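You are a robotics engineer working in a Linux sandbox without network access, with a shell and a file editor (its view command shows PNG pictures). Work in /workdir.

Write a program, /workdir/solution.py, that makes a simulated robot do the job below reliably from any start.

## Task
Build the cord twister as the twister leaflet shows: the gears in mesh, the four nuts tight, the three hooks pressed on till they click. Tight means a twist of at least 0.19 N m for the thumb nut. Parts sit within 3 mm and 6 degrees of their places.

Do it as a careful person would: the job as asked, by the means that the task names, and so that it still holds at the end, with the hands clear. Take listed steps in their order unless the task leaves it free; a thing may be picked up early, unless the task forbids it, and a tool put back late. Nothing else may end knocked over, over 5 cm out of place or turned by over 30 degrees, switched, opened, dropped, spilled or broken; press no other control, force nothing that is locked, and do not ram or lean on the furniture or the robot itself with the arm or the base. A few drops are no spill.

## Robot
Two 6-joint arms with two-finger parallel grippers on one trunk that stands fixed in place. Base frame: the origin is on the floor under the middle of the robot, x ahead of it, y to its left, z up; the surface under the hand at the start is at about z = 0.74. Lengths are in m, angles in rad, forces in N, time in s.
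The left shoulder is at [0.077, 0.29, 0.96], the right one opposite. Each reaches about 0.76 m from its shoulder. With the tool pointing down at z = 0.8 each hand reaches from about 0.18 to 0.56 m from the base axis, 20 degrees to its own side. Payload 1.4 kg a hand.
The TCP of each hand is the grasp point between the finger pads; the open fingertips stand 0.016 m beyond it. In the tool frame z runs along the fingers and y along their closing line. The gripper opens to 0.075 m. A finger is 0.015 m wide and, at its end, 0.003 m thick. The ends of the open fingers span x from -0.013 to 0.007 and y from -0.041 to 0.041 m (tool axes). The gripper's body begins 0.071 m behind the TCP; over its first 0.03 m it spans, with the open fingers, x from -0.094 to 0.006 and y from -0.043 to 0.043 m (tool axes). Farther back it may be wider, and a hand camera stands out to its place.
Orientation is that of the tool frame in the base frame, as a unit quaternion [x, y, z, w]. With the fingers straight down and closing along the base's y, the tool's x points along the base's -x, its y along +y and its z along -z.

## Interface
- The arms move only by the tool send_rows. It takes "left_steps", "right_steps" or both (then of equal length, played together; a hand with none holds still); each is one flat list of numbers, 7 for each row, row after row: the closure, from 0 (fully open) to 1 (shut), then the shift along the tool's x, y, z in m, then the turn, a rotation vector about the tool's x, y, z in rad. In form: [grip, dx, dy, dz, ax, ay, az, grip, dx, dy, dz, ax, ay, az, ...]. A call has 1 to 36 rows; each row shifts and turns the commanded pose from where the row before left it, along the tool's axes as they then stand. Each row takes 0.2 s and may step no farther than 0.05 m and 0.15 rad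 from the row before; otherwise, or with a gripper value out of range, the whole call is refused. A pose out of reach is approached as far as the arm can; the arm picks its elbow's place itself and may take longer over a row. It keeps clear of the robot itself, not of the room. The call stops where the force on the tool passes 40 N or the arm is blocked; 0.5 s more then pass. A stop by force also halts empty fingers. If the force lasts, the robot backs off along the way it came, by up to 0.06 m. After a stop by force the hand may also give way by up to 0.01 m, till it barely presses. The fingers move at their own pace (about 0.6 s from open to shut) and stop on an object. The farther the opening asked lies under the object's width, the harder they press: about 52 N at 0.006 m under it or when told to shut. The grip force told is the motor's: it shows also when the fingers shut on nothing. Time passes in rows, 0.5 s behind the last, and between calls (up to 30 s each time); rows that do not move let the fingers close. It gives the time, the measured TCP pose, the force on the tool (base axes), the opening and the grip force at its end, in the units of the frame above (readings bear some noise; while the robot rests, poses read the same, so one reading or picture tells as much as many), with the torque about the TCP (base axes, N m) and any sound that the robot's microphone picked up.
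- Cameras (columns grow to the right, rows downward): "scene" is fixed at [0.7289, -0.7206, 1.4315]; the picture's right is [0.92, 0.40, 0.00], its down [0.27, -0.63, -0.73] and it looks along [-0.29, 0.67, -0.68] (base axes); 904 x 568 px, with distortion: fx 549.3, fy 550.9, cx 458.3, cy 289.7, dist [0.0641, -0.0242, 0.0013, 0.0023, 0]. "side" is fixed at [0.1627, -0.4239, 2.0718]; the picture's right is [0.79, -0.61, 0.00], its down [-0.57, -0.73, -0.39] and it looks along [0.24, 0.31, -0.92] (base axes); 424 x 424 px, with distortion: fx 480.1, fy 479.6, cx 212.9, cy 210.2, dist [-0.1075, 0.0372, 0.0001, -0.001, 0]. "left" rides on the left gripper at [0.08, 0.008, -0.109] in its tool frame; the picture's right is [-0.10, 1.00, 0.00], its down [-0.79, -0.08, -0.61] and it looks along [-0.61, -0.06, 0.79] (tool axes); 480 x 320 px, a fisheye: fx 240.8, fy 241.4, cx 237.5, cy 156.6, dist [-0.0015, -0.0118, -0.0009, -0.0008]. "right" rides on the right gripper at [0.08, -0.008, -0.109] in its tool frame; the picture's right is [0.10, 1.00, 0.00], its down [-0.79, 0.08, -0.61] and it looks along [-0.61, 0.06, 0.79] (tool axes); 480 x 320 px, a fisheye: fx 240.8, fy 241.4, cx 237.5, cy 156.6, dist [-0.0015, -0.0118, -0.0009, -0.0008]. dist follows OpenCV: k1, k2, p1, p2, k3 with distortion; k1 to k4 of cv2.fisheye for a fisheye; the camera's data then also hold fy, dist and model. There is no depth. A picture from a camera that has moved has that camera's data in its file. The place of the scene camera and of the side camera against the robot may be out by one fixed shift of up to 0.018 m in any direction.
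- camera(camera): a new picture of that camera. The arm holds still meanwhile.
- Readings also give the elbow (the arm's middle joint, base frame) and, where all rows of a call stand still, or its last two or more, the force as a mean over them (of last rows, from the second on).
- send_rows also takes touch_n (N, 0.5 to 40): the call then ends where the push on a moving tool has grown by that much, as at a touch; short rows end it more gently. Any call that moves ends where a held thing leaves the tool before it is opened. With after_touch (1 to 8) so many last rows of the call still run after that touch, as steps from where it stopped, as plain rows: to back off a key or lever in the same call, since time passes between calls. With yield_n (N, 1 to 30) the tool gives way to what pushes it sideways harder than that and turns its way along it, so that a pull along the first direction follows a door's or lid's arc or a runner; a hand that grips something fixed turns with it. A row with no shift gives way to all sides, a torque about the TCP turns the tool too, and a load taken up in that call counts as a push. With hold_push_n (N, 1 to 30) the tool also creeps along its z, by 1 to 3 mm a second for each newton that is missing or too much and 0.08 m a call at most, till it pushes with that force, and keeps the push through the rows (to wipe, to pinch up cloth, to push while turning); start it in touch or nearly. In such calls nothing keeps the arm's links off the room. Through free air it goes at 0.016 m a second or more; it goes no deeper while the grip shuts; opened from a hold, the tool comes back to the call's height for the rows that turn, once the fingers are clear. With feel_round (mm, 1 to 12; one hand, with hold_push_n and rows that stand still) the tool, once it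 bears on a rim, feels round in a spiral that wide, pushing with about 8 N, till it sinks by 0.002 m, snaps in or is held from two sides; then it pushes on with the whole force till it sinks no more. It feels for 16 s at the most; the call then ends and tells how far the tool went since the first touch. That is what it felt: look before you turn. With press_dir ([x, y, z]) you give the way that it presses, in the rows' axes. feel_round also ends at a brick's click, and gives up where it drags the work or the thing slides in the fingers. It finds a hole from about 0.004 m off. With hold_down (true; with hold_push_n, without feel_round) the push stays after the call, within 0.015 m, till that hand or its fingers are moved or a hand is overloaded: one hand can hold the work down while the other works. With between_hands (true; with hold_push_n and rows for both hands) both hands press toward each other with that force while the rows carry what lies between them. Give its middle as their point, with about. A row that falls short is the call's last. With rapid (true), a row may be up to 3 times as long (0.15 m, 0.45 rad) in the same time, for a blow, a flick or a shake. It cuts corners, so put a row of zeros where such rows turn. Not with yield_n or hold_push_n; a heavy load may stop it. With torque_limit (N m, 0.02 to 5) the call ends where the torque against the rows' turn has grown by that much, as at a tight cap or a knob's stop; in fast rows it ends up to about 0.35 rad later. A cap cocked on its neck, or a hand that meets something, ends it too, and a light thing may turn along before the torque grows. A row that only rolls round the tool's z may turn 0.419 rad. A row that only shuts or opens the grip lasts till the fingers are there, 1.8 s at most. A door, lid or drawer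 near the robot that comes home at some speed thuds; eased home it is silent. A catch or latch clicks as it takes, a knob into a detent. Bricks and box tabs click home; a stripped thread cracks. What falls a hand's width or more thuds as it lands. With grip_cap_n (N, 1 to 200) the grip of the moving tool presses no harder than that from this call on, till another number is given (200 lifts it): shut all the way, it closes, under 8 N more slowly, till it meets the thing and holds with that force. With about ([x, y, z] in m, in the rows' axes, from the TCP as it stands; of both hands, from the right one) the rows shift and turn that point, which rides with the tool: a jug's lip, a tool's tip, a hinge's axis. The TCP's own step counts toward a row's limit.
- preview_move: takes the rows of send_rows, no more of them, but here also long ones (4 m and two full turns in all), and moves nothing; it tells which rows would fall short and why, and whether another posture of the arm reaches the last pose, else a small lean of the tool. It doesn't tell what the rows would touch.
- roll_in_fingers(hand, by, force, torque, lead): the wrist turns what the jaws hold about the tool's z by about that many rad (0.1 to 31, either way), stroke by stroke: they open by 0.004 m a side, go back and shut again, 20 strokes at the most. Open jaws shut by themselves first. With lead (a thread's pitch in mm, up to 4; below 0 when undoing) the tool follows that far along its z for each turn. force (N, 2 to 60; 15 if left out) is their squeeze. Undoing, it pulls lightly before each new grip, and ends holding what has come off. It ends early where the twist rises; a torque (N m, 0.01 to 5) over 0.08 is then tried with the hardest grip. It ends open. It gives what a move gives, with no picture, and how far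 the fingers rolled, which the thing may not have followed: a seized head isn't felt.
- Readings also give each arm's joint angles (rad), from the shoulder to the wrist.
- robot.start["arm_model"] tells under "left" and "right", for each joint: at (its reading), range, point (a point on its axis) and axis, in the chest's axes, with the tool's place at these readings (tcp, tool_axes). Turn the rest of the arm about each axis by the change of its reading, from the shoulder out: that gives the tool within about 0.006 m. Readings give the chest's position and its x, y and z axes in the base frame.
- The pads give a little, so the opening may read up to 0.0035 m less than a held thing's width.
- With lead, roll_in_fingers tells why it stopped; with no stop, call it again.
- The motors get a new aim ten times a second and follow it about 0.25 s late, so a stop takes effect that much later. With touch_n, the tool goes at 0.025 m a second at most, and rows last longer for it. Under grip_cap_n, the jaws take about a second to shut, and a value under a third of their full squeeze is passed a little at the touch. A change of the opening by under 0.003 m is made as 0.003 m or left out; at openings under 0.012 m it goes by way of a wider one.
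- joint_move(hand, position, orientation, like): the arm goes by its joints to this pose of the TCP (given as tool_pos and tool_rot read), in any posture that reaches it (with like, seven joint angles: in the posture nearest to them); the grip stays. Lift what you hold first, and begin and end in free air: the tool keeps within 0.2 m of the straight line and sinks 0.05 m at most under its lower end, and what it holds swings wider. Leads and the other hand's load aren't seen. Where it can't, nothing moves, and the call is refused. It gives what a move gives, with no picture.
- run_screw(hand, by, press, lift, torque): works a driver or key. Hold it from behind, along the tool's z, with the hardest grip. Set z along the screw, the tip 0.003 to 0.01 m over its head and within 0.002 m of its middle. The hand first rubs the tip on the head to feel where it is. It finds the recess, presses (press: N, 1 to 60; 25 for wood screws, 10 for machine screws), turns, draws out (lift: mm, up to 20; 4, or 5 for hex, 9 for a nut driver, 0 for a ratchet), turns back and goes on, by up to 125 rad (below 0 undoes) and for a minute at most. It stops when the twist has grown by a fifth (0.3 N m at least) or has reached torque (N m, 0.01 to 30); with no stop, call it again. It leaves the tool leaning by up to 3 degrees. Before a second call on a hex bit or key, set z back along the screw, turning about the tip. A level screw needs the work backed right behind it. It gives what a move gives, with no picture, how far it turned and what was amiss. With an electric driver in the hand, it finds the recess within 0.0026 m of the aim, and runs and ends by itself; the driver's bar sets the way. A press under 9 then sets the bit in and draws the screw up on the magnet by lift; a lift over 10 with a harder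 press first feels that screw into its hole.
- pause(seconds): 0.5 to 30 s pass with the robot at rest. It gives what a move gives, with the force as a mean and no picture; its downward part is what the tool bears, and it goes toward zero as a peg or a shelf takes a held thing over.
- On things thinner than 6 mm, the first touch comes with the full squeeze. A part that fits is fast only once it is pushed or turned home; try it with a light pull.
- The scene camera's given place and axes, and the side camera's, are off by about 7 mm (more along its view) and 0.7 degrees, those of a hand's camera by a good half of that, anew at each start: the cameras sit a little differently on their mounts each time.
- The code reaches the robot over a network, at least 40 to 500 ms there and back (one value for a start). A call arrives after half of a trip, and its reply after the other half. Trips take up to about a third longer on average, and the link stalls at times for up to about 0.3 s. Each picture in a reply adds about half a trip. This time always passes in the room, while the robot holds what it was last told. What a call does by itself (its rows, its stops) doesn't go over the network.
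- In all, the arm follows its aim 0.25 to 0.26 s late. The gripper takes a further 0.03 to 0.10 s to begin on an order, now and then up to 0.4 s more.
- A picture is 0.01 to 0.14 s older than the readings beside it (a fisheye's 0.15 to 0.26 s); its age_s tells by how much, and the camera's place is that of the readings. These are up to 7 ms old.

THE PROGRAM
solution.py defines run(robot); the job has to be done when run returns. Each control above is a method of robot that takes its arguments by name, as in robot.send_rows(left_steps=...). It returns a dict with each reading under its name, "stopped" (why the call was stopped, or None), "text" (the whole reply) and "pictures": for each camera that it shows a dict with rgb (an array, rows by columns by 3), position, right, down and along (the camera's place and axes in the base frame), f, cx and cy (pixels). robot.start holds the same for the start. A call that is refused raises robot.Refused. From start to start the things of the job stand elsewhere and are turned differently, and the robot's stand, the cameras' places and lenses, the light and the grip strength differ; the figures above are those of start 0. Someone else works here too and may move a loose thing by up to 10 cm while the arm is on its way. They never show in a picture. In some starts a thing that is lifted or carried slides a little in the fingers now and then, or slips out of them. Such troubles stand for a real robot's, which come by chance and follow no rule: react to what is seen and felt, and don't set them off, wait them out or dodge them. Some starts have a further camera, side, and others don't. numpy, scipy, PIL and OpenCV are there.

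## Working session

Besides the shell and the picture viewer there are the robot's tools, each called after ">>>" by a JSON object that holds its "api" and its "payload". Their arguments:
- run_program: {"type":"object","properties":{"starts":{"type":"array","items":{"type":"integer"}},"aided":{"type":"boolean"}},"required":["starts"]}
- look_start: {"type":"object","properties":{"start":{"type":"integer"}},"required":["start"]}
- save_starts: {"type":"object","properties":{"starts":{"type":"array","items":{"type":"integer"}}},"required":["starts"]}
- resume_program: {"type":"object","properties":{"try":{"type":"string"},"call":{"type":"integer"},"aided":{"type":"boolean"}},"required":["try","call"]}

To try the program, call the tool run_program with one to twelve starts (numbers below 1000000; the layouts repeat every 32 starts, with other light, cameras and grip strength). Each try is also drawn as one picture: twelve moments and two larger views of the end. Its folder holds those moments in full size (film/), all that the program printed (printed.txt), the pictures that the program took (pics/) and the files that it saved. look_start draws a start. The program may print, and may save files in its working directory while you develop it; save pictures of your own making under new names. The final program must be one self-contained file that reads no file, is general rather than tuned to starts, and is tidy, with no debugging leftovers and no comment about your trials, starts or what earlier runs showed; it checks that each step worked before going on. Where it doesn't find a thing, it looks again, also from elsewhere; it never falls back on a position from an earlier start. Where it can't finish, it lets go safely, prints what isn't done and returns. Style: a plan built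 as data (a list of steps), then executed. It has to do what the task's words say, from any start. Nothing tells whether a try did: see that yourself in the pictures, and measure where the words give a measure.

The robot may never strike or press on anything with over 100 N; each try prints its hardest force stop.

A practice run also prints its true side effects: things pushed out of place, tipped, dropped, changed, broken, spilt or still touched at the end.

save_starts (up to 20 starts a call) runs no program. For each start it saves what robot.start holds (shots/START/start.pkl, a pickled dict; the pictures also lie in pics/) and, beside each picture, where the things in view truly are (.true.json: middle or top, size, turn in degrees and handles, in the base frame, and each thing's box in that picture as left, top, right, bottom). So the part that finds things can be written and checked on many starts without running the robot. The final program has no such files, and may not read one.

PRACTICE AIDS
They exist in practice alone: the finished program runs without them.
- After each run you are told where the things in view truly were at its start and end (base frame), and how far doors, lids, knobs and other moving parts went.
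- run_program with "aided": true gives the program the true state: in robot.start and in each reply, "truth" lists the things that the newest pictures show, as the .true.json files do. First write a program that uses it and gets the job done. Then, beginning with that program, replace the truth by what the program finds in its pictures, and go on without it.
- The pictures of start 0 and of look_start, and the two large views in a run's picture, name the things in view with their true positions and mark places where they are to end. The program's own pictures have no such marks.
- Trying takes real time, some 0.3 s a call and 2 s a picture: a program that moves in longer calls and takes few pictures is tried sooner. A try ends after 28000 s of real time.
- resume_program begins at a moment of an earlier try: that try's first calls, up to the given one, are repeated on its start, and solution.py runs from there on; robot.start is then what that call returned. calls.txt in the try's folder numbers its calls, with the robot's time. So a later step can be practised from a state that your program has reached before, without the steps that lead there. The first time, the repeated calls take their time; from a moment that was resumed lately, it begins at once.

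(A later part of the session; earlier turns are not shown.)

View /workdir/runs/046_start136/film.png

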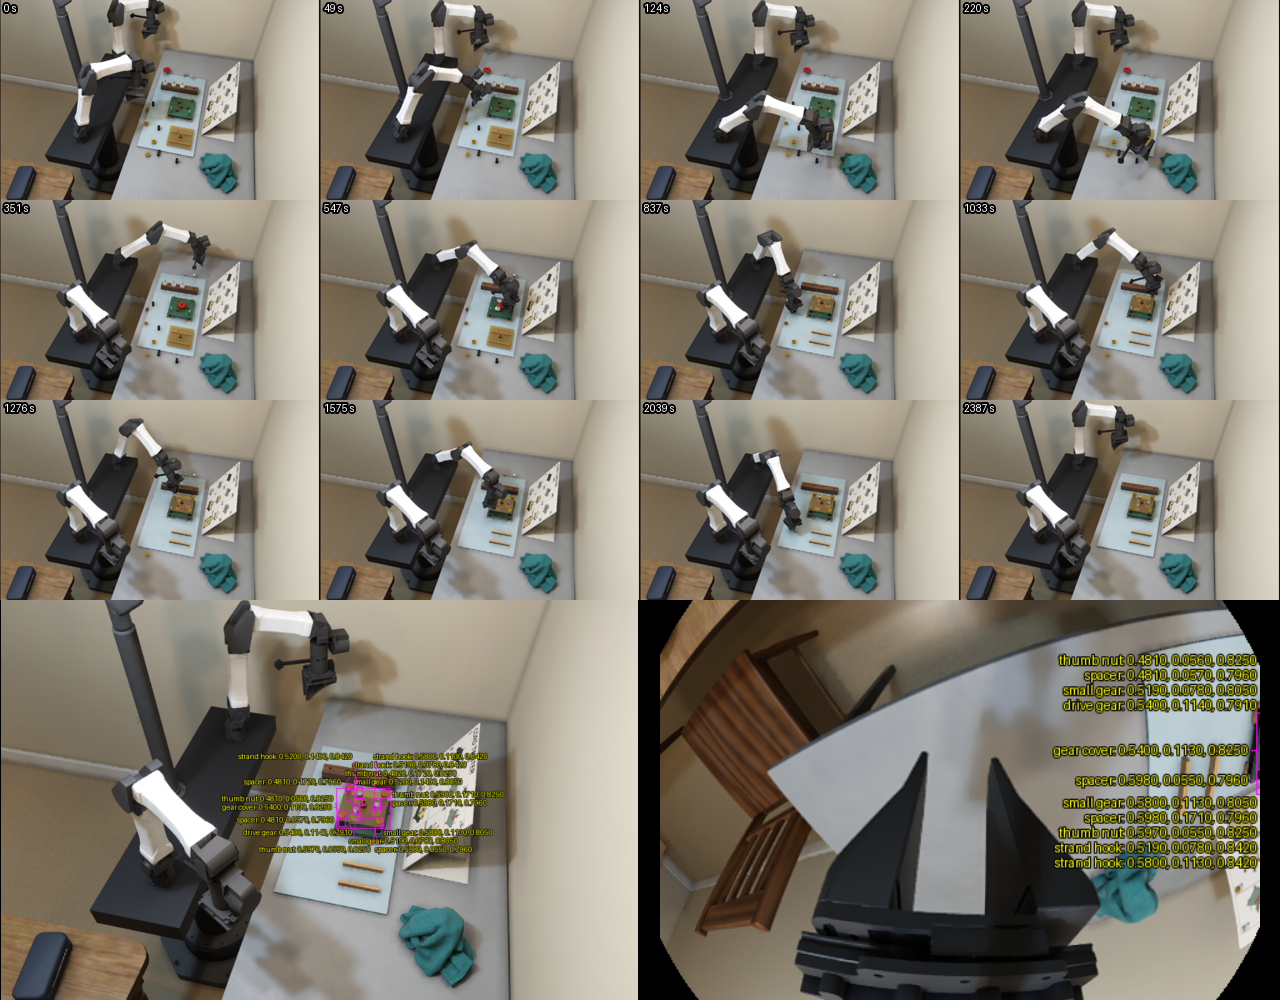

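```bash
cd /workdir; head -c 1200 runs/046_start133/calls.txt; echo; echo ...; grep -n -i -E "click|torque|thud|crack" runs/046_start133/calls.txt | cut -c1-330 | tail -40; for s in 133 134 135 136 137 138 139 140 141 142 143; do cmp solution.py runs/046_start$s/solution.py && echo same $s; done
```

```text
1 0.8 s joint_move
2 1.6 s joint_move
3 4.6 s send_rows
4 6.5 s send_rows
5 6.6 s camera
6 9.0 s send_rows
7 9.1 s camera
8 11.7 s send_rows
9 11.8 s camera
10 14.0 s send_rows
11 14.1 s camera
12 16.7 s send_rows
13 18.7 s send_rows
14 18.8 s camera
15 21.2 s send_rows
16 21.2 s camera
17 23.9 s send_rows
18 23.9 s camera
19 26.2 s send_rows
20 26.2 s camera
21 31.6 s send_rows
22 31.6 s camera
23 34.0 s send_rows
24 34.0 s camera
25 36.1 s send_rows
26 36.2 s camera
27 39.4 s send_rows
28 39.4 s camera
29 43.2 s send_rows
30 43.2 s camera
31 46.0 s send_rows
32 46.1 s camera
33 48.2 s send_rows
34 48.3 s camera
35 50.4 s send_rows
36 50.5 s camera
37 54.5 s send_rows
38 57.5 s send_rows
39 57.6 s camera
40 59.7 s send_rows
41 59.8 s camera
42 62.5 s send_rows
43 62.6 s camera
44 65.3 s send_rows
45 65.4 s camera
46 68.0 s send_rows
47 68.0 s camera
48 70.4 s send_rows
49 70.4 s camera
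50 73.2 s send_rows
51 73.2 s camera
52 75.4 s send_rows
53 75.5 s camera
54 77.9 s send_rows
55 78.0 s camera
56 82.6 s send_rows
57 82.7 s camera
58 95.8 s send_rows
59 95.9 s camera
60 99.8 s send_rows
61 99.8 s camera
62 101.9 s send_rows
63 102.0 s camera
64 103.9 s send_rows
65 103.9 s camera

...
same 133
same 134
same 135
same 136
same 137
same 138
same 139
same 140
same 141
same 142
same 143
```

```bash
cd /workdir && cat src/o_build.py
```

```text
# ---------------------------------------------------------------- assembly

class Seat:
    """Where a part belongs, in mm: its origin in the base's axes, how far above that it meets its mate, and how much
    of that way is screwed."""

    def __init__(self, kind, x, y, z, depth, thread=0):
        self.kind, self.place, self.depth, self.thread = kind, np.array([x, y, z]) * MM, depth * MM, thread * MM


# The offsets (mm), along and across the camera's line of sight, at which a part is tried on its mate. Under a push
# the soft wrist lets it creep away from the camera, so most of them lie on the near side.
TAPS = [(-0.3, 0), (-0.3, 0), (-1.3, 0), (0.8, 0), (-2.4, 0), (-1, 1.2), (-1, -1.2), (2.2, 0), (-3.5, 0)]
# Heights over the seat (mm) down to which the hand needs room, each with a cost. A spacer may be let go early, and
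# the hand sags when it presses a hook on.
LEEWAYS = {SLEEVE: [(0, 0), (12, 0.4)], STRAND_HOOK: [(-3, 0), (0, 4)]}
# By how many mm a nut seems nearer than it is to the camera of a hand that leans by 45 degrees.
NUT_BIAS = 1.4
TIGHT = 0.28
# The grips (N) at which the fingers slip on a nut before its thread can come to harm.
RUNNING_GRIP, FINAL_GRIP = 30, 45
STROKE_GAP, STROKE_LIFT, STROKE_STEP = 14 * MM, 2.5 * MM, 0.22
BRISK = dict(rapid=True, twist=0.3)


class Builder(Fetcher):
    """Fits the parts to their seats. last_seat is the one that it worked at last."""

    last_seat = None

    def find_again(self, kind, place=None):
        """Finds the missing parts of the kind; one that is nowhere on the bench may be on its seat after all."""
        try:
            super().find_again(kind, place)
        except Trouble:
            seat = self.last_seat
            if not seat or seat.kind is not kind or any(part.seat is seat for part in self.parts):
                raise
            part = Part(kind, self.seat_frame(seat, self.base.frame), spread(3 * MM, 3 * DEG))
            if not self.is_seated(part, seat, [], seat.depth):
                raise
            part.seat = None
            self.parts.append(part)

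    def fitted(self, kind):
        return [part for part in self.parts if part.kind is kind and part.seat]

    def sight_base(self, shot):
        """The base as this shot places it; once the cover is on and hides it, by way of the cover."""
        mark, held = (self.fitted(LID) or [self.base])[0], [body for hand in self.hands for body in hand.held()]
        guess = Body(mark.shape, mark.frame, spread(1.5 * MM, 0.3 * DEG))
        body, score, _ = track(guess, shot, self.others(mark) + held)
        if score < LEAST_FIT or np.linalg.norm(body.middle - mark.middle) > (12 if score > 0.65 else 4.5) * MM:
            body = guess
        return Body(BASE, body.frame @ inverse(mark.frame) @ self.base.frame, body.doubt)

    def seat_frame(self, seat, base):
        """The frame of a seated part; a small gear is turned so that its teeth fall between the drive gear's."""
        spin = 0.0
        if seat.kind is PINION:
            side, drive = heading(seat.place), heading((inverse(self.base.frame) @ self.fitted(DRIVE)[0].frame)[:3, 0])
            spin = side + np.pi + (side - drive) * DRIVE.teeth / PINION.teeth + np.pi / PINION.teeth
        return base @ pose(about("z", spin), seat.place)

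    def gauge(self, part, seat, shot, high):
        """Whether the shot shows the part on the seat's axis, less than high above the seat. If so, notes its pose."""
        base = self.sight_base(shot)
        spin, teeth = heading((inverse(self.base.frame) @ part.frame)[:3, 0]), part.kind.teeth
        twists = np.array([0, -1, 1]) * 2 * np.pi / (3 * teeth) if teeth > 1 else [0]
        doubt = spread(np.array([0.4, 0.4, 2.5]) * MM, np.array([0.7, 0.7, 4]) * DEG) + base.doubt
        guesses = [Body(part.shape, base.frame @ pose(about("z", spin + twist), seat.place + rise * MM * UP), doubt)
                   for rise in (0, 5, 10) for twist in twists]
        body, score, _ = max((track(guess, shot, self.others(part)) for guess in guesses), key=lambda found: found[1])
        local = inverse(base.frame) @ body.frame
        height = local[2, 3] - seat.place[2]
        if score < LEAST_FIT or not -2.5 * MM < height < high + 2.2 * MM:
            return False
        place = seat.place + np.clip(height, 0, seat.thread) * UP
        part.frame = self.base.frame @ pose(about("z", heading(local[:3, 0])), place)
        part.seat, part.unsure = seat, False
        return True

    def is_seated(self, part, seat, shots, high):
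        """Gauges the part in the shots, and in further ones before it says no."""
        for count in range(3):
            if len(shots) == count:
                distance = 0.11 + 1.5 * max(part.shape.radius, 0.04)
                shots.append(self.look_at(part.middle, distance, unlike=shots, skip=[part]))
            if self.gauge(part, seat, shots[-1], high):
                return True
        return False

    def moves_for(self, parts, goals):
        """Next moves that take the parts toward the goals, with their costs and parts. It stops at a good one.

        A hand that leans back has its camera right above its load, from where a hook hides its shaft.
        """
        options = []
        for regrasp, good_enough in ((False, 3), (True, 7)):
            for part in parts:
                dislikes = 5 * (part.kind is STRAND_HOOK) * (part.kind.slants < -12 * DEG)
                move = plan_move(self.hands, part, goals, self.free_spots(part) if regrasp else [],
                                 lambda hand: self.obstacles(hand, [part]), dislikes)
                options += [(move.cost, part, move)] if move else []
                if move and move.cost < good_enough:
                    break
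            if any(cost < good_enough + 2 for cost, _, _ in options):
                break
        return options

    def choose(self, seat):
        """The part that is easiest to bring to the seat, and its next move; no move if it had to be pushed first.

        A part that has come to lie on the base is in the way, and goes first. If none can be had, it may be that a mark
        on the bench was taken for a part, so the bench is searched for one more.
        """
        kind = seat.kind
        goal = shifted(self.seat_frame(seat, self.base.frame), seat.thread * UP)
        goals = [(shifted(goal, rise * MM * UP), cost) for rise, cost in LEEWAYS.get(kind, [(0, 0)])]
        loose = sorted((part for part in self.parts if part.kind is kind and not part.seat),
                       key=lambda part: np.linalg.norm(part.middle - goal[:3, 3]))
        for parts in (list(filter(self.is_on_base, loose)), loose):
            options = self.moves_for(parts, goals)
            awkward = all(cost > 12 for cost, _, _ in options)
            if awkward and any(self.push(part, plan_push(self, part)) for part in parts):
                return None, None
            if options:
                return min(options, key=lambda option: option[0])[1:]
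        self.search(kind, self.sweep(self.on_bench(SWEEP, -30), 75), more=1)
        raise Trouble(f"no hand can bring a {kind.name} to its place")

    def fit(self, seat):
        """Brings a part to the seat, by way of pushes and free spots if need be."""
        self.last_seat, middle = seat, apply(self.seat_frame(seat, self.base.frame), seat.kind.shape.middle)
        for part in self.parts:
            upright = part.frame[2, 2] > 0.9 or seat.kind.flips
            if part.kind is seat.kind and upright and np.linalg.norm(part.middle - middle) < 12 * MM:
                if part.seat or seat.kind is not STRAND_HOOK and self.is_seated(part, seat, [], seat.thread):
                    return
        for _ in range(12):
            part, move = self.choose(seat)
            if move and self.advance(part, move):
                return self.insert(move, seat)
        raise Trouble(f"the {seat.kind.name} does not come to lie so that it can be fitted")

    def gather(self, seat):
        """Fetches the shaded parts, as far as that can be done now. seat is that of the drive gear, which may rake."""
        self.fit(seat)
        for _ in range(24):
            jobs = sorted(self.shaded(), key=lambda job: job[1].cost if job[1] else np.inf)
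            if jobs and is_easy(jobs[0][1]):
                self.relocate(*jobs[0])
            elif not any(self.shove(part, seat) for part, _ in jobs):
                if not jobs or jobs[0][1] is None:
                    return
                self.relocate(*jobs[0])

    def shove(self, part, seat):
        """Pushes the part with a finger, or rakes the shaded parts with the drive gear. Tells whether it could."""
        push, gear = plan_push(self, part), self.fitted(DRIVE)[0]
        move = plan_rake(self, part, gear, 1.5 * push.worth + 2 * MM)
        if move is None:
            return self.push(part, push)
        gear.seat = None
        self.advance(gear, move)
        move.hand.raking = True
        for _ in range(12):
            if not any(self.push(part, plan_push(self, part)) for part, grip in self.shaded() if not is_easy(grip)):
                break
        move.hand.raking = False
        self.insert(move, seat)
        return True

    def sight_seat(self, seat, shot):
        """The base as this shot places it at the seat; for a hook, that is by the end of its shaft."""
        base = self.sight_base(shot).frame
        if seat.kind is STRAND_HOOK:
            doubt = spread(np.array([1, 1, 0.4]) * MM, 0.1 * DEG)
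            shaft = Body(SHAFT_END, base @ pose(place=seat.place * [1, 1, 0]), doubt)
            screens = self.fitted(LID) + [body for hand in self.hands for body in hand.held()]
            found, score, share = track(shaft, shot, screens)
            if score > GOOD_FIT and share > 0.7:
                return shifted(base, found.middle - shaft.middle)
        return base

    def cross_check(self, hand, seat, base, shot):
        """Corrects the held part's pose by the partner's shot. base is where the hand's own camera has the base."""
        load = hand.load
        shot.blockers.append(Body(hand_shape(hand.width), hand.frame))
        shot.tool = shot.blockers[-1].frame = self.sight_seat(seat, shot) @ inverse(base) @ hand.frame
        depth = np.r_[3 * MM * unit(load.middle - hand.mount[:3, 3]), 0, 0, 0]
        load.doubt = load.doubt + np.outer(depth, depth) + spread(0.3 * MM + 0.015 * load.shape.radius, 0.7 * DEG)
        self.inspect(hand, shot)

    def line_up(self, hand, seat, tool, height, watched):
        """Holds the part at the height above the seat, on its axis. Gives the tool pose that would seat it.

        One camera hardly tells how far away things are; if the part is watched, the partner's looks on from the side.
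        """
        kind = seat.kind
        for _ in range(4):
            shot = hand.look()
            self.inspect(hand, shot)
            if kind is PINION:
                self.gauge(self.fitted(DRIVE)[0], self.fitted(DRIVE)[0].seat, shot, 0)
            base = self.sight_seat(seat, shot)
            if watched:
                self.cross_check(hand, seat, base, self.partner(hand).look())
            tool = carried(tool, tool @ hand.load.frame, self.seat_frame(seat, base), kind.teeth * kind.meshes)
            self.check_room(hand, shifted(tool, min(seat.depth, 12 * MM) * UP))
            miss = difference(shifted(tool, height * UP), hand.frame)
            hand.settle(shifted(tool, height * UP), 1.5 * MM, 2)
            if np.linalg.norm(miss[:3]) < 5 * MM and np.linalg.norm(miss[3:]) < 2 * DEG:
                break
        return tool

    def watch(self, hand, seat):
        """Brings the partner's camera to look at the seat from the side. Tells whether it got there."""
        target = apply(self.base.frame, seat.place + (seat.depth + 6 * MM) * UP)
        eye = apply(hand.frame, hand.mount[:3, 3])
        try:
            self.travel(*self.viewpoint(target, 0.19 + seat.kind.shape.radius, 40, [eye], 75), rest=3)
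        except Trouble:
            return False
        return True

    def check_room(self, hand, tool):
        if hand.margin(tool) < 0 or clearance(hand.balls(hand.width), tool[None], self.obstacles(hand))[0] < -2 * MM:
            raise Trouble(f"the {hand.part.kind.name} sits askew in the fingers")

    def insert(self, move, seat):
        hand, part, kind = move.hand, move.hand.part, seat.kind
        if move.goal[2, 2] < 0:
            hand.load.frame = flipped(hand.load.frame, kind)
        goal = self.seat_frame(seat, self.base.frame)
        tool = carried(move.put, move.put @ hand.load.frame, goal, kind.teeth * kind.meshes)
        self.check_room(hand, shifted(tool, min(seat.depth, 12 * MM) * UP))
        self.travel(hand, shifted(tool, (seat.depth + 12 * MM) * UP), rest=3)
        rest = max(move.goal[2, 3] - goal[2, 3], 0) if move.goal[2, 2] > 0 else 12 * MM
        watched, binds = False, 0
        for count, (along, across) in enumerate(TAPS):
            if count == (kind is not LID):
                watched = self.watch(hand, seat)
            tool = self.line_up(hand, seat, tool, seat.depth + 11 * MM, watched)
            hand.exit = hand.aim
            sight = about("z", heading(goal[:3, 3] - apply(tool, hand.mount[:3, 3])))
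            along -= (kind is THUMB_NUT) * NUT_BIAS * 2 * tool[2, 0] * tool[2, 2]
            tap = shifted(tool, sight @ [along, across, 0] * MM)
            if self.enter(hand, shifted(tap, seat.depth * UP)):
                if self.click_on(hand, tool) if kind is STRAND_HOOK else self.slide_on(hand, seat, tap, rest):
                    break
                binds += 1
            hand.withdraw()
            if binds == 3:
                raise Trouble(f"the {kind.name} binds before it is down")
        else:
            raise Trouble(f"the {kind.name} does not go into its place")
        self.let_go(hand, move.put_way)
        if not self.is_seated(part, seat, [hand.look()], seat.thread) and not hand.clicked:
            raise Trouble(f"the {kind.name} is not in its place")
        part.seat, part.unsure = seat, False
        hand.tried.pop()

    def enter(self, hand, rim):
        """Lowers the part onto its mate, which it meets at the tool pose rim. Tells whether it sinks in."""
        floor = rim[2, 3] - 4.5 * MM
        if not hand.lower(floor, line=shifted(rim, 1.5 * MM * UP)):
            return True
        hand.press((5, 8, 11), floor, 3 * MM)
        if hand.frame[2, 3] > floor and hand.drift(rim) > 4 * MM:
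            return False
        if hand.part.kind is PINION and hand.lower(floor):
            self.jiggle(hand, 0, 12 * DEG)
        return not hand.lower(floor)

    def slide_on(self, hand, seat, tool, rest):
        """Lowers the part along its mate to the height rest over the seat. Tells whether it may be let go.

        It also may if it binds only when it is well on its mate, since it then slides home by itself.
        """
        floor, slack = tool[2, 3] + rest, (2 if seat.thread else 3.5) * MM
        for reach in (0, 1, 1.7, 2.5):
            if reach:
                self.jiggle(hand, reach * MM, 5 * DEG * reach * (seat.kind is PINION))
            if not hand.lower(floor + 10 * MM, 7 * MM):
                hand.lower(floor - 3 * MM)
            if hand.drift(tool) > 5 * MM or hand.frame[2, 3] < floor + slack:
                break
        if hand.drift(tool) > 5 * MM or hand.frame[2, 3] > max(floor + slack, tool[2, 3] + seat.depth - 15 * MM):
            return False
        hand.ease()
        return True

    def jiggle(self, hand, reach, twist):
        """Moves the held part round in a small circle and turns it to and fro, without easing off."""
        aim, centre = hand.aim, (hand.frame @ hand.load.frame)[:3, 3]
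        hand.go([shifted(swung(aim, centre, twist * np.sin(angle) * UP), reach * np.r_[np.cos(angle), np.sin(angle), 0])
                 for angle in np.linspace(0, 2 * np.pi, 13)] + [aim], rest=2)

    def click_on(self, hand, tool):
        """Presses the hook on with a growing force. Tells whether it clicked."""
        hand.lower(tool[2, 3] + 2 * MM)
        hand.press(range(6, 31, 2), tool[2, 3] - 12 * MM, 6 * MM)
        return hand.clicked

    def plan_strokes(self, nut):
        """The hand, its grasp of the nut and the headings between which it can turn that the farthest."""
        yaws = np.radians(np.arange(180, -181, -5))
        frames = pose(about("z", yaws), apply(self.base.frame, nut.seat.place + STROKE_LIFT * UP))
        options = []
        for hand in self.hands:
            for grasp, flaw in zip(THUMB_NUT.grasps, THUMB_NUT.flaws):
                if grasp[2, 2] < -0.3 and grasp[2, 0] < 0.3:
                    free = np.all([hand.margin(shifted(frames @ grasp, z * MM * UP)) > 0.05 for z in (0, 25)], 0)
                    options.append((stroke_cost(yaws[longest_run(free)], grasp, flaw), hand, grasp, flaw, free))
        best = (np.inf,)
        for cost, hand, grasp, flaw, free in sorted(options, key=lambda option: option[0]):
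            if cost >= best[0]:
                break
            balls, bodies = hand.balls(THUMB_NUT.widths[0] + STROKE_GAP), self.obstacles(hand, [nut])
            free[free] = clearance(balls, frames[free] @ grasp, bodies) > 4 * MM
            span = yaws[longest_run(free)]
            span = span[max(0, (len(span) - 25) // 2):][:25]
            cost = stroke_cost(span, grasp, flaw) + hand.staleness(frames[np.isin(yaws, span[:1])] @ grasp).sum()
            best = min(best, (cost, hand, grasp, span), key=lambda option: option[0])
        if np.isinf(best[0]):
            raise Trouble("no hand can turn the nut")
        return best[1], best[2], best[3][0], best[3][-1]

    def tighten(self, seat):
        """Runs the nut down stroke by stroke, and then turns it slowly till it is tight."""
        self.fit(seat)
        nut = next(part for part in self.parts if part.seat is seat)
        hand, grasp, first, last = self.plan_strokes(nut)
        place, wide = seat.place + STROKE_LIFT * UP, THUMB_NUT.widths[0] + STROKE_GAP
        hand.gap = wide
        hand.tried.append(pose(about("z", first), apply(self.base.frame, place)) @ grasp)
        shot = self.look_from(hand, shifted(hand.tried[-1], 25 * MM * UP))
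        tight = Spanner(hand, grasp, apply(self.sight_base(shot).frame, place), first, last).run_down()
        hand.set_gap(wide, rest=1, grip_cap_n=200)
        hand.withdraw()
        if not tight:
            if not self.is_seated(nut, seat, [hand.look()], seat.thread):
                nut.seat, nut.unsure = None, True
            raise Trouble("the fingers do not get the nut tight")
        if not self.is_seated(nut, seat, [hand.look()], 0):
            raise Trouble("the nut binds before it is down")
        hand.tried.pop()


class Spanner:
    """A hand that turns the nut at the centre with a grasp, in strokes from the heading first to the heading last.

    trim is how far the hand has to be sent beside the nut for its soft joints to bring it there.
    """

    def __init__(self, hand, grasp, centre, first, last):
        self.hand, self.grasp, self.centre, self.first, self.last = hand, grasp, centre, first, last
        self.yaw, self.trim = first, np.zeros(3)

    def tools(self, end):
        yaws = np.linspace(self.yaw, end, 2 + int(abs(end - self.yaw) / STROKE_STEP))[1:]
        return list(pose(about("z", yaws), self.centre + self.trim) @ self.grasp)

    def twist(self):
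        return self.hand.torque[2] + np.cross(self.hand.frame[:3, 3] - self.centre, self.hand.force)[2]

    def holds(self):
        return abs(self.hand.width + 1.5 * MM - THUMB_NUT.widths[0]) < 3 * MM

    def take(self, squeeze, hasty):
        """Lets go, turns back and grips, a little lower each time that it misses. Tells whether it holds the nut."""
        hand, wide = self.hand, THUMB_NUT.widths[0] + STROKE_GAP
        back, self.yaw = self.tools(self.first), self.first
        gaps = [wide] * (len(back) + 2) + [0 if hasty else wide]
        hand.play([hand.aim] + back + back[-1:] * 2, gaps, grip_cap_n=squeeze, **BRISK)
        for sink in (0, 2 * MM, 4 * MM):
            if self.holds():
                break
            if hand.gap < wide / 2:
                hand.set_gap(wide)
            hand.settle(pose(about("z", self.first), self.centre - sink * UP) @ self.grasp, 1 * MM, 3)
            self.trim = np.clip((hand.aim @ inverse(self.grasp))[:3, 3] - self.centre, -8 * MM, 8 * MM)
            hand.play([hand.aim], 0, rest=2, grip_cap_n=squeeze)
        hand.exit = shifted(hand.aim, 30 * MM * UP)
        return self.holds()

    def swing(self, end, **options):
        """Turns the nut toward the heading end. Tells whether it was stopped."""
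        stopped = self.hand.play(self.tools(end), rest=2, **options)
        self.yaw += wrap(heading((self.hand.frame @ inverse(self.grasp))[:3, 0]) - self.yaw)
        self.hand.exit = shifted(self.hand.aim, 30 * MM * UP)
        return stopped

    def run_down(self):
        """Tells whether the nut came tight: the twist then stays high from one small step to the next."""
        firm = []
        self.hand.exit = self.hand.aim
        self.hand.go(self.tools(self.first), stride=8 * MM)
        for stroke in range(int(9 * 2 * np.pi / (self.first - self.last)) + 4):
            if not self.take(RUNNING_GRIP, hasty=stroke > 0):
                return False
            if self.swing(self.last, torque_limit=0.2, **BRISK) or self.twist() > 0.6 * TIGHT:
                if not self.take(FINAL_GRIP, hasty=False):
                    return False
                for yaw in np.arange(self.first - 5 * DEG, max(self.last, self.first - 61 * DEG), -5 * DEG):
                    self.swing(yaw)
                    firm.append(self.holds() and self.twist() > TIGHT)
                    if sum(firm[-2:]) == 2 or sum(firm) > 3:
                        return True
        return False


def longest_run(flags):
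    """The slice of the longest run of true flags."""
    edges = np.flatnonzero(np.diff(np.r_[0, flags, 0])).reshape(-1, 2)
    return slice(*max(edges, key=lambda run: run[1] - run[0], default=(0, 0)))


def stroke_cost(yaws, grasp, flaw):
    if len(yaws) < 5:
        return np.inf
    return 2.1 / min(yaws[0] - yaws[-1], 2.1) + 2 * (1 + grasp[2, 2]) + 2 * flaw
```

```bash
cd /workdir && cat src/z_plan.py; cat src/n_push.py
```

```text
# ---------------------------------------------------------------- the plan

# How often a step is tried, and the time after which none is tried again.
ATTEMPTS, TIME_LIMIT = 8, 7200


def make_plan():
    """The steps in the leaflet's order, each as its name, the Builder's method and that method's arguments."""
    centre, shafts, studs = Seat(DRIVE, 0, 0, -21.8, 34), list(enumerate(BUSHES[1:], 1)), list(enumerate(STUDS, 1))
    plan = [("find the base", Builder.find_station),
            ("find the parts", Builder.take_stock),
            ("set the drive gear in", Builder.fit, centre),
            ("fetch the parts from behind the base", Builder.gather, centre)]
    plan += [(f"mesh small gear {n}", Builder.fit, Seat(PINION, x, y, 0.5, 11.7)) for n, (x, y) in shafts]
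    plan += [(f"slide spacer {n} on", Builder.fit, Seat(SLEEVE, x, y, 0, STUD_TOP)) for n, (x, y) in studs]
    plan += [("put the cover on", Builder.fit, Seat(LID, 0, 0, 35.5, 18.8))]
    for n, (x, y) in studs:
        seat = Seat(THUMB_NUT, x, y, 39.7, 14.6, thread=6.2)
        plan += [(f"set nut {n} on", Builder.fit, seat), (f"tighten nut {n}", Builder.tighten, seat)]
    plan += [(f"press hook {n} on", Builder.fit, Seat(STRAND_HOOK, x, y, 43.5, 9.5)) for n, (x, y) in shafts]
    return plan


def carry_out(builder, name, action, *arguments):
    """Does one step; after any trouble it frees the hands, looks anew and tries again. Tells whether it is done."""
    for attempt in range(ATTEMPTS):
        try:
            if attempt and builder.parts:
                builder.regain(afresh=attempt % 3 == 0)
            action(builder, *arguments)
            return True
        except (Trouble, builder.robot.Refused, np.linalg.LinAlgError) as trouble:
            print(f"{name}: {trouble}")
        if attempt and max(hand.reply["time"] for hand in builder.hands) > TIME_LIMIT:
            break
    return False


def clear_hands(builder):
    builder.free_hands()
    builder.travel(builder.hands[0], builder.rest_pose(builder.hands[0]))


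def run(robot):
    builder, plan = Builder(robot), make_plan()
    while plan and carry_out(builder, *plan[0]):
        plan.pop(0)
    carry_out(builder, "clear the hands", clear_hands)
    print("Not done: " + ", ".join(step[0] for step in plan) if plan else "The cord twister is built.")


# ---------------------------------------------------------------- parts that cannot be gripped where they lie

TILE = 6 * MM
STRETCHES = np.array([10, 20, 30, 45, 60, 75, 90, 105, 120]) * MM


class Ways:
    """How long the way is for a pushed part, from each tile of the bench to a roomy place within easy reach."""

    def __init__(self, cell, part):
        self.base, self.start = cell.base, apply(part.frame, part.kind.core)
        x, y = np.meshgrid(*[np.arange(low, high, TILE) for low, high in BENCH.T], indexing="ij")
        points = apply(cell.base.frame, np.dstack([x, y, 0 * x]))
        level, radius = apply(part.frame, part.shape.skin)[:, 2].min(), 9 * MM

        def room(size):
            """How far a ball of this size on the part's level could be shifted, if it touches something."""
            centres = points * [1, 1, 0] + (level + size + 3 * MM) * UP
            return np.min([body.distance(centres) for body in cell.fixtures[2:3] + cell.others(part)], 0) - size

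        far = np.min([np.linalg.norm((points - hand.arm.root)[..., :2], axis=-1) for hand in cell.hands], 0)
        near_part = np.linalg.norm((points - self.start)[..., :2], axis=-1) < 2 * TILE
        self.free = ((room(radius) > 0) | near_part) & (x > BENCH[0, 0] + 20 * MM)
        by_base = (abs(x) < 85 * MM) & (abs(y) < 105 * MM)
        toll = (1 + (np.maximum(far - 0.6, 0) / 0.06) ** 2 + (room(22 * MM) < 0) + 3 * (room(radius) < 0) + 2 * by_base
                + (bench_level(cell.base, points) < min(level - 4 * MM, MAT_LEVEL)) + 100 * ~self.free) * TILE
        self.length = np.where((far < 0.55) & (room(45 * MM) > 2.9 * MM) & (x > MAT.low[0] + 25 * MM), 0, 99.0)
        for _ in range(150):
            around = np.pad(self.length, 1, constant_values=99)
            for i, j in itertools.product(range(3), repeat=2):
                onward = around[i:i + len(x), j:j + len(x.T)] + toll * np.hypot(i - 1, j - 1)
                self.length = np.minimum(self.length, onward)

    def gains(self, way):
        """By how much each of the stretches in the direction way shortens the way; nothing beyond an obstacle."""
        local = apply(inverse(self.base.frame), self.start + np.outer(np.r_[0, STRETCHES], way))[:, :2]
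        tiles = np.clip((local - BENCH[0]) / TILE, 0, np.array(self.free.shape) - 1).T
        length = map_coordinates(self.length, tiles, order=1)
        return (length[0] - length[1:]) * np.cumprod(self.free[tuple(tiles.round().astype(int))][1:])


class Pusher:
    """What a hand pushes with: a fingertip, or for more reach the end of a load, which is a body in the tool's axes."""

    def __init__(self, hand, gap, load=None):
        self.hand, self.gap, self.balls = hand, gap, hand.balls(gap, load)
        self.front = hand_balls(gap)[hand_balls(gap)[:, 2] > -25 * MM]
        if load:
            rims = [ring_marks(x, y, z, radius, 3 * MM) for x, y, low, top, radius in load.shape.bulk.cylinders
                    for z in np.linspace(low, top, 2 + int((top - low) / (4 * MM)))]
            skin = apply(load.frame, np.vstack(rims)[:, :3])
            self.front = np.vstack([self.front[::4], np.c_[skin, np.zeros(len(skin))]])

    def poses(self, part, way, height):
        """Tool poses that put the tip at the height behind the part, and how broad the pusher's front is there."""
        hand, balls, core = self.hand, self.front, apply(part.frame, part.kind.core)
        sway, tilt, roll = grid(*map(np.radians, (range(-60, 61, 12), range(0, 76, 3), range(-120, 121, 12))))
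        axes = tool_axes(heading(core - hand.arm.root) + sway, tilt) @ about("z", roll)
        axes = axes[hand.margin(pose(axes, core - axes @ balls[balls[:, 2].argmax(), :3])) > -0.15]
        frame = np.array([way, np.cross(UP, way), UP])
        ahead, aside, up = np.moveaxis(frame @ axes @ balls[:, :3].T, 1, 0)
        ahead, up = ahead + balls[:, 3], up - balls[:, 3]
        tip, skin = up.argmin(1), (apply(part.frame, part.shape.skin) - core) @ frame.T
        rise = up - up.min(1, keepdims=True)
        low = (rise + height - core[2] < skin[:, 2].max()) & (abs(balls[:, 1] - balls[tip, 1:2]) < 30 * MM)
        foremost = np.where(low, ahead, -1).max(1)
        front = low & (ahead > foremost[:, None] - 2.5 * MM) & (rise < 12 * MM)
        left, right = np.where(front, aside, -1).max(1), np.where(front, aside, 1).min(1)
        places = np.c_[skin[:, 0].min() - RUN_UP - foremost, -(left + right) / 2, height - core[2] - up.min(1)]
        tools = pose(axes, core + places @ frame)
        good = front.any(1) & (balls[tip, 2] > 12 * MM) & (lowest_point(self.balls, tools) > height - 0.5 * MM)
        return tools[good], (left - right)[good]


RUN_UP = 5 * MM


class Push:
    """A straight push: the first tool pose, the shift, and by about how much it shortens the part's way."""

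    def __init__(self, worth, pusher=None, start=None, shift=None):
        self.worth, self.pusher, self.start, self.shift = worth, pusher, start, shift


def plan_push(cell, part, pushers=(), skip=()):
    """The best push of the part, with the pushers or else with the hands as they are, as if skip were not there."""
    pushers = pushers or [Pusher(hand, gap, hand.load) for hand in cell.hands
                          for gap in ([hand.width] if hand.part else [0, OPENING])]
    ways, extent = Ways(cell, part), apply(part.frame, part.shape.skin)[:, 2]
    heights = [height for height in extent.min() + np.array([4, 10.5, 22]) * MM if height < extent.max() - 3 * MM]
    headings = [(ways.gains(way), way) for way in about("z", np.radians(np.arange(0, 360, 15)))[:, :, 0]]
    best = Push(1 * MM)
    for gains, way in sorted(headings, key=lambda entry: -entry[0].max()):
        for height, pusher in itertools.product(heights, pushers):
            worth, hand = 1 - 25 * (height - heights[0]), pusher.hand
            if 0.75 * worth * gains.max() < best.worth:
                continue
            tools, fronts = pusher.poses(part, way, height)
            merit = worth * np.clip(0.4 + fronts / (16 * MM), 0, 1) / (1 + hand.staleness(tools))
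            bodies, ease, alive = cell.obstacles(hand, [part, *skip]), np.ones(len(tools)), np.arange(len(tools))

            def sift(shift, bodies, balls=pusher.balls):
                """Those of the poses that are still worth trying after they have been tested at the shift."""
                frames = shifted(tools[alive], shift)
                ease[alive] = np.minimum(ease[alive], np.interp(hand.margin(frames), [0.02, 0.021, 0.3], [0, 0.7, 1]))
                kept = merit[alive] * ease[alive] * gains.max() > best.worth
                room = clearance(balls, frames[kept], bodies) / MM if kept.any() else []
                roomy = np.interp(room, [-2, -1.9, 2, 3.4], [0, 0.15, 0.6, 1])
                ease[alive[kept]] = np.minimum(ease[alive[kept]], roomy)
                return alive[merit[alive] * ease[alive] * gains.max() > best.worth]

            alive = sift(0 * UP, bodies, pusher.balls[::7])
            alive = alive[np.argsort(-(merit * ease)[alive])[:300]]
            for rise in (0, 15 * MM, HOVER):
                alive = sift(rise * UP, bodies + [part])
            for stretch, gain in zip(STRETCHES[:gains.argmax() + 1], gains):
                alive = alive[fronts[alive] > (stretch - 45 * MM) / 7]
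                alive = sift((stretch + RUN_UP) * way, bodies)
                for k in alive[np.argsort(-(merit * ease)[alive])[:1]]:
                    if merit[k] * ease[k] * gain > best.worth:
                        best = Push(merit[k] * ease[k] * gain, pusher, tools[k], stretch * way)
    return best


def plan_rake(cell, part, gear, to_beat):
    """The move that takes the drive gear by its upper end, if its long shaft can then do better than to_beat."""
    dislikes = abs(DRIVE.slants - 45 * DEG) / (10 * DEG) + (65 * MM - DRIVE.grasps[:, 2, 3]) / (12 * MM)
    best = None
    for hand in cell.hands if to_beat < 45 * MM else []:
        move = plan_move([hand], gear, [(gear.frame, 0)], [], lambda hand: cell.obstacles(hand, [gear]), dislikes)
        if move:
            rake = Pusher(hand, move.width, Body(DRIVE_GEAR, inverse(move.pick) @ gear.frame))
            worth = plan_push(cell, part, [rake], [gear]).worth
            best, to_beat = (move, worth) if worth > to_beat else (best, to_beat)
    return best


class Fetcher(Handler):
    """Brings parts out of places where the fingers cannot get round them."""

    def push(self, part, push):
        """Pushes the part some way toward a better place. Tells whether there was such a push."""
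        if push.pusher is None:
            return False
        hand, start, shift = push.pusher.hand, push.start, push.shift
        hand.gap = 0 if hand.part else push.pusher.gap
        hand.tried.append(start)
        shot = self.look_from(hand, shifted(start, HOVER * UP))
        if hand.part:
            tip = hand.load.frame[:3, 3]
            self.inspect(hand, shot)
            start = start @ pose(place=tip - hand.load.frame[:3, 3])
        seen, score, _ = track(part, shot, self.others(part) + hand.held())
        if score > LEAST_FIT and np.linalg.norm(seen.middle - part.middle) < 8 * MM:
            start = shifted(start, (seen.middle - part.middle) * [1, 1, 0.5])
        part.unsure, hand.exit = True, hand.aim
        hand.go([start], rest=2, stride=8 * MM)
        hand.settle(start, 1.5 * MM, 1)
        if hand.play([shifted(hand.aim, shift + 1.6 * RUN_UP * unit(shift))], rest=3, stride=5 * MM, touch_n=20):
            shift = unit(shift) * max(difference(hand.frame, start)[:3] @ unit(shift) - RUN_UP, MM)
        swept = part.middle + np.outer(np.linspace(0, 1, 9), shift)
        for other in self.parts:
            other.unsure |= not other.seat and other.distance(swept).min() < part.shape.radius + 8 * MM
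        part.frame = shifted(part.frame, shift)
        hand.exit = hand.within_reach(shifted(hand.aim, HOVER * UP - RUN_UP * unit(shift)))
        hand.withdraw()
        self.review()
        return True

    def relocate(self, part, move):
        move.hand.tried.append(move.pick)
        self.pick(part, move)
        self.regain()

    def grip_on(self, part, bodies):
        """A move that takes the part where it lies, among the fixtures and the bodies."""
        idle = {hand: self.obstacles(hand, self.parts) for hand in self.hands}
        return plan_move(self.hands, part, [(part.frame, 0)], [], lambda hand: idle[hand] + bodies)

    def shaded(self):
        """The parts that would be hard to grip when their turn comes, each with a move that takes it now."""
        far = [part for part in self.parts
               if part.kind in (SLEEVE, THUMB_NUT, STRAND_HOOK) and part.middle[0] > self.base.frame[0, 3]]
        twister, cover = [Body(TWISTER, self.base.frame)], [part for part in self.parts if part.kind is LID]
        return [(part, self.grip_on(part, [other for other in self.parts if other is not part]))
                for part in far if not is_easy(self.grip_on(part, twister + cover * (part.kind is SLEEVE)))]


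def is_easy(move):
    return move is not None and move.cost < 6
```

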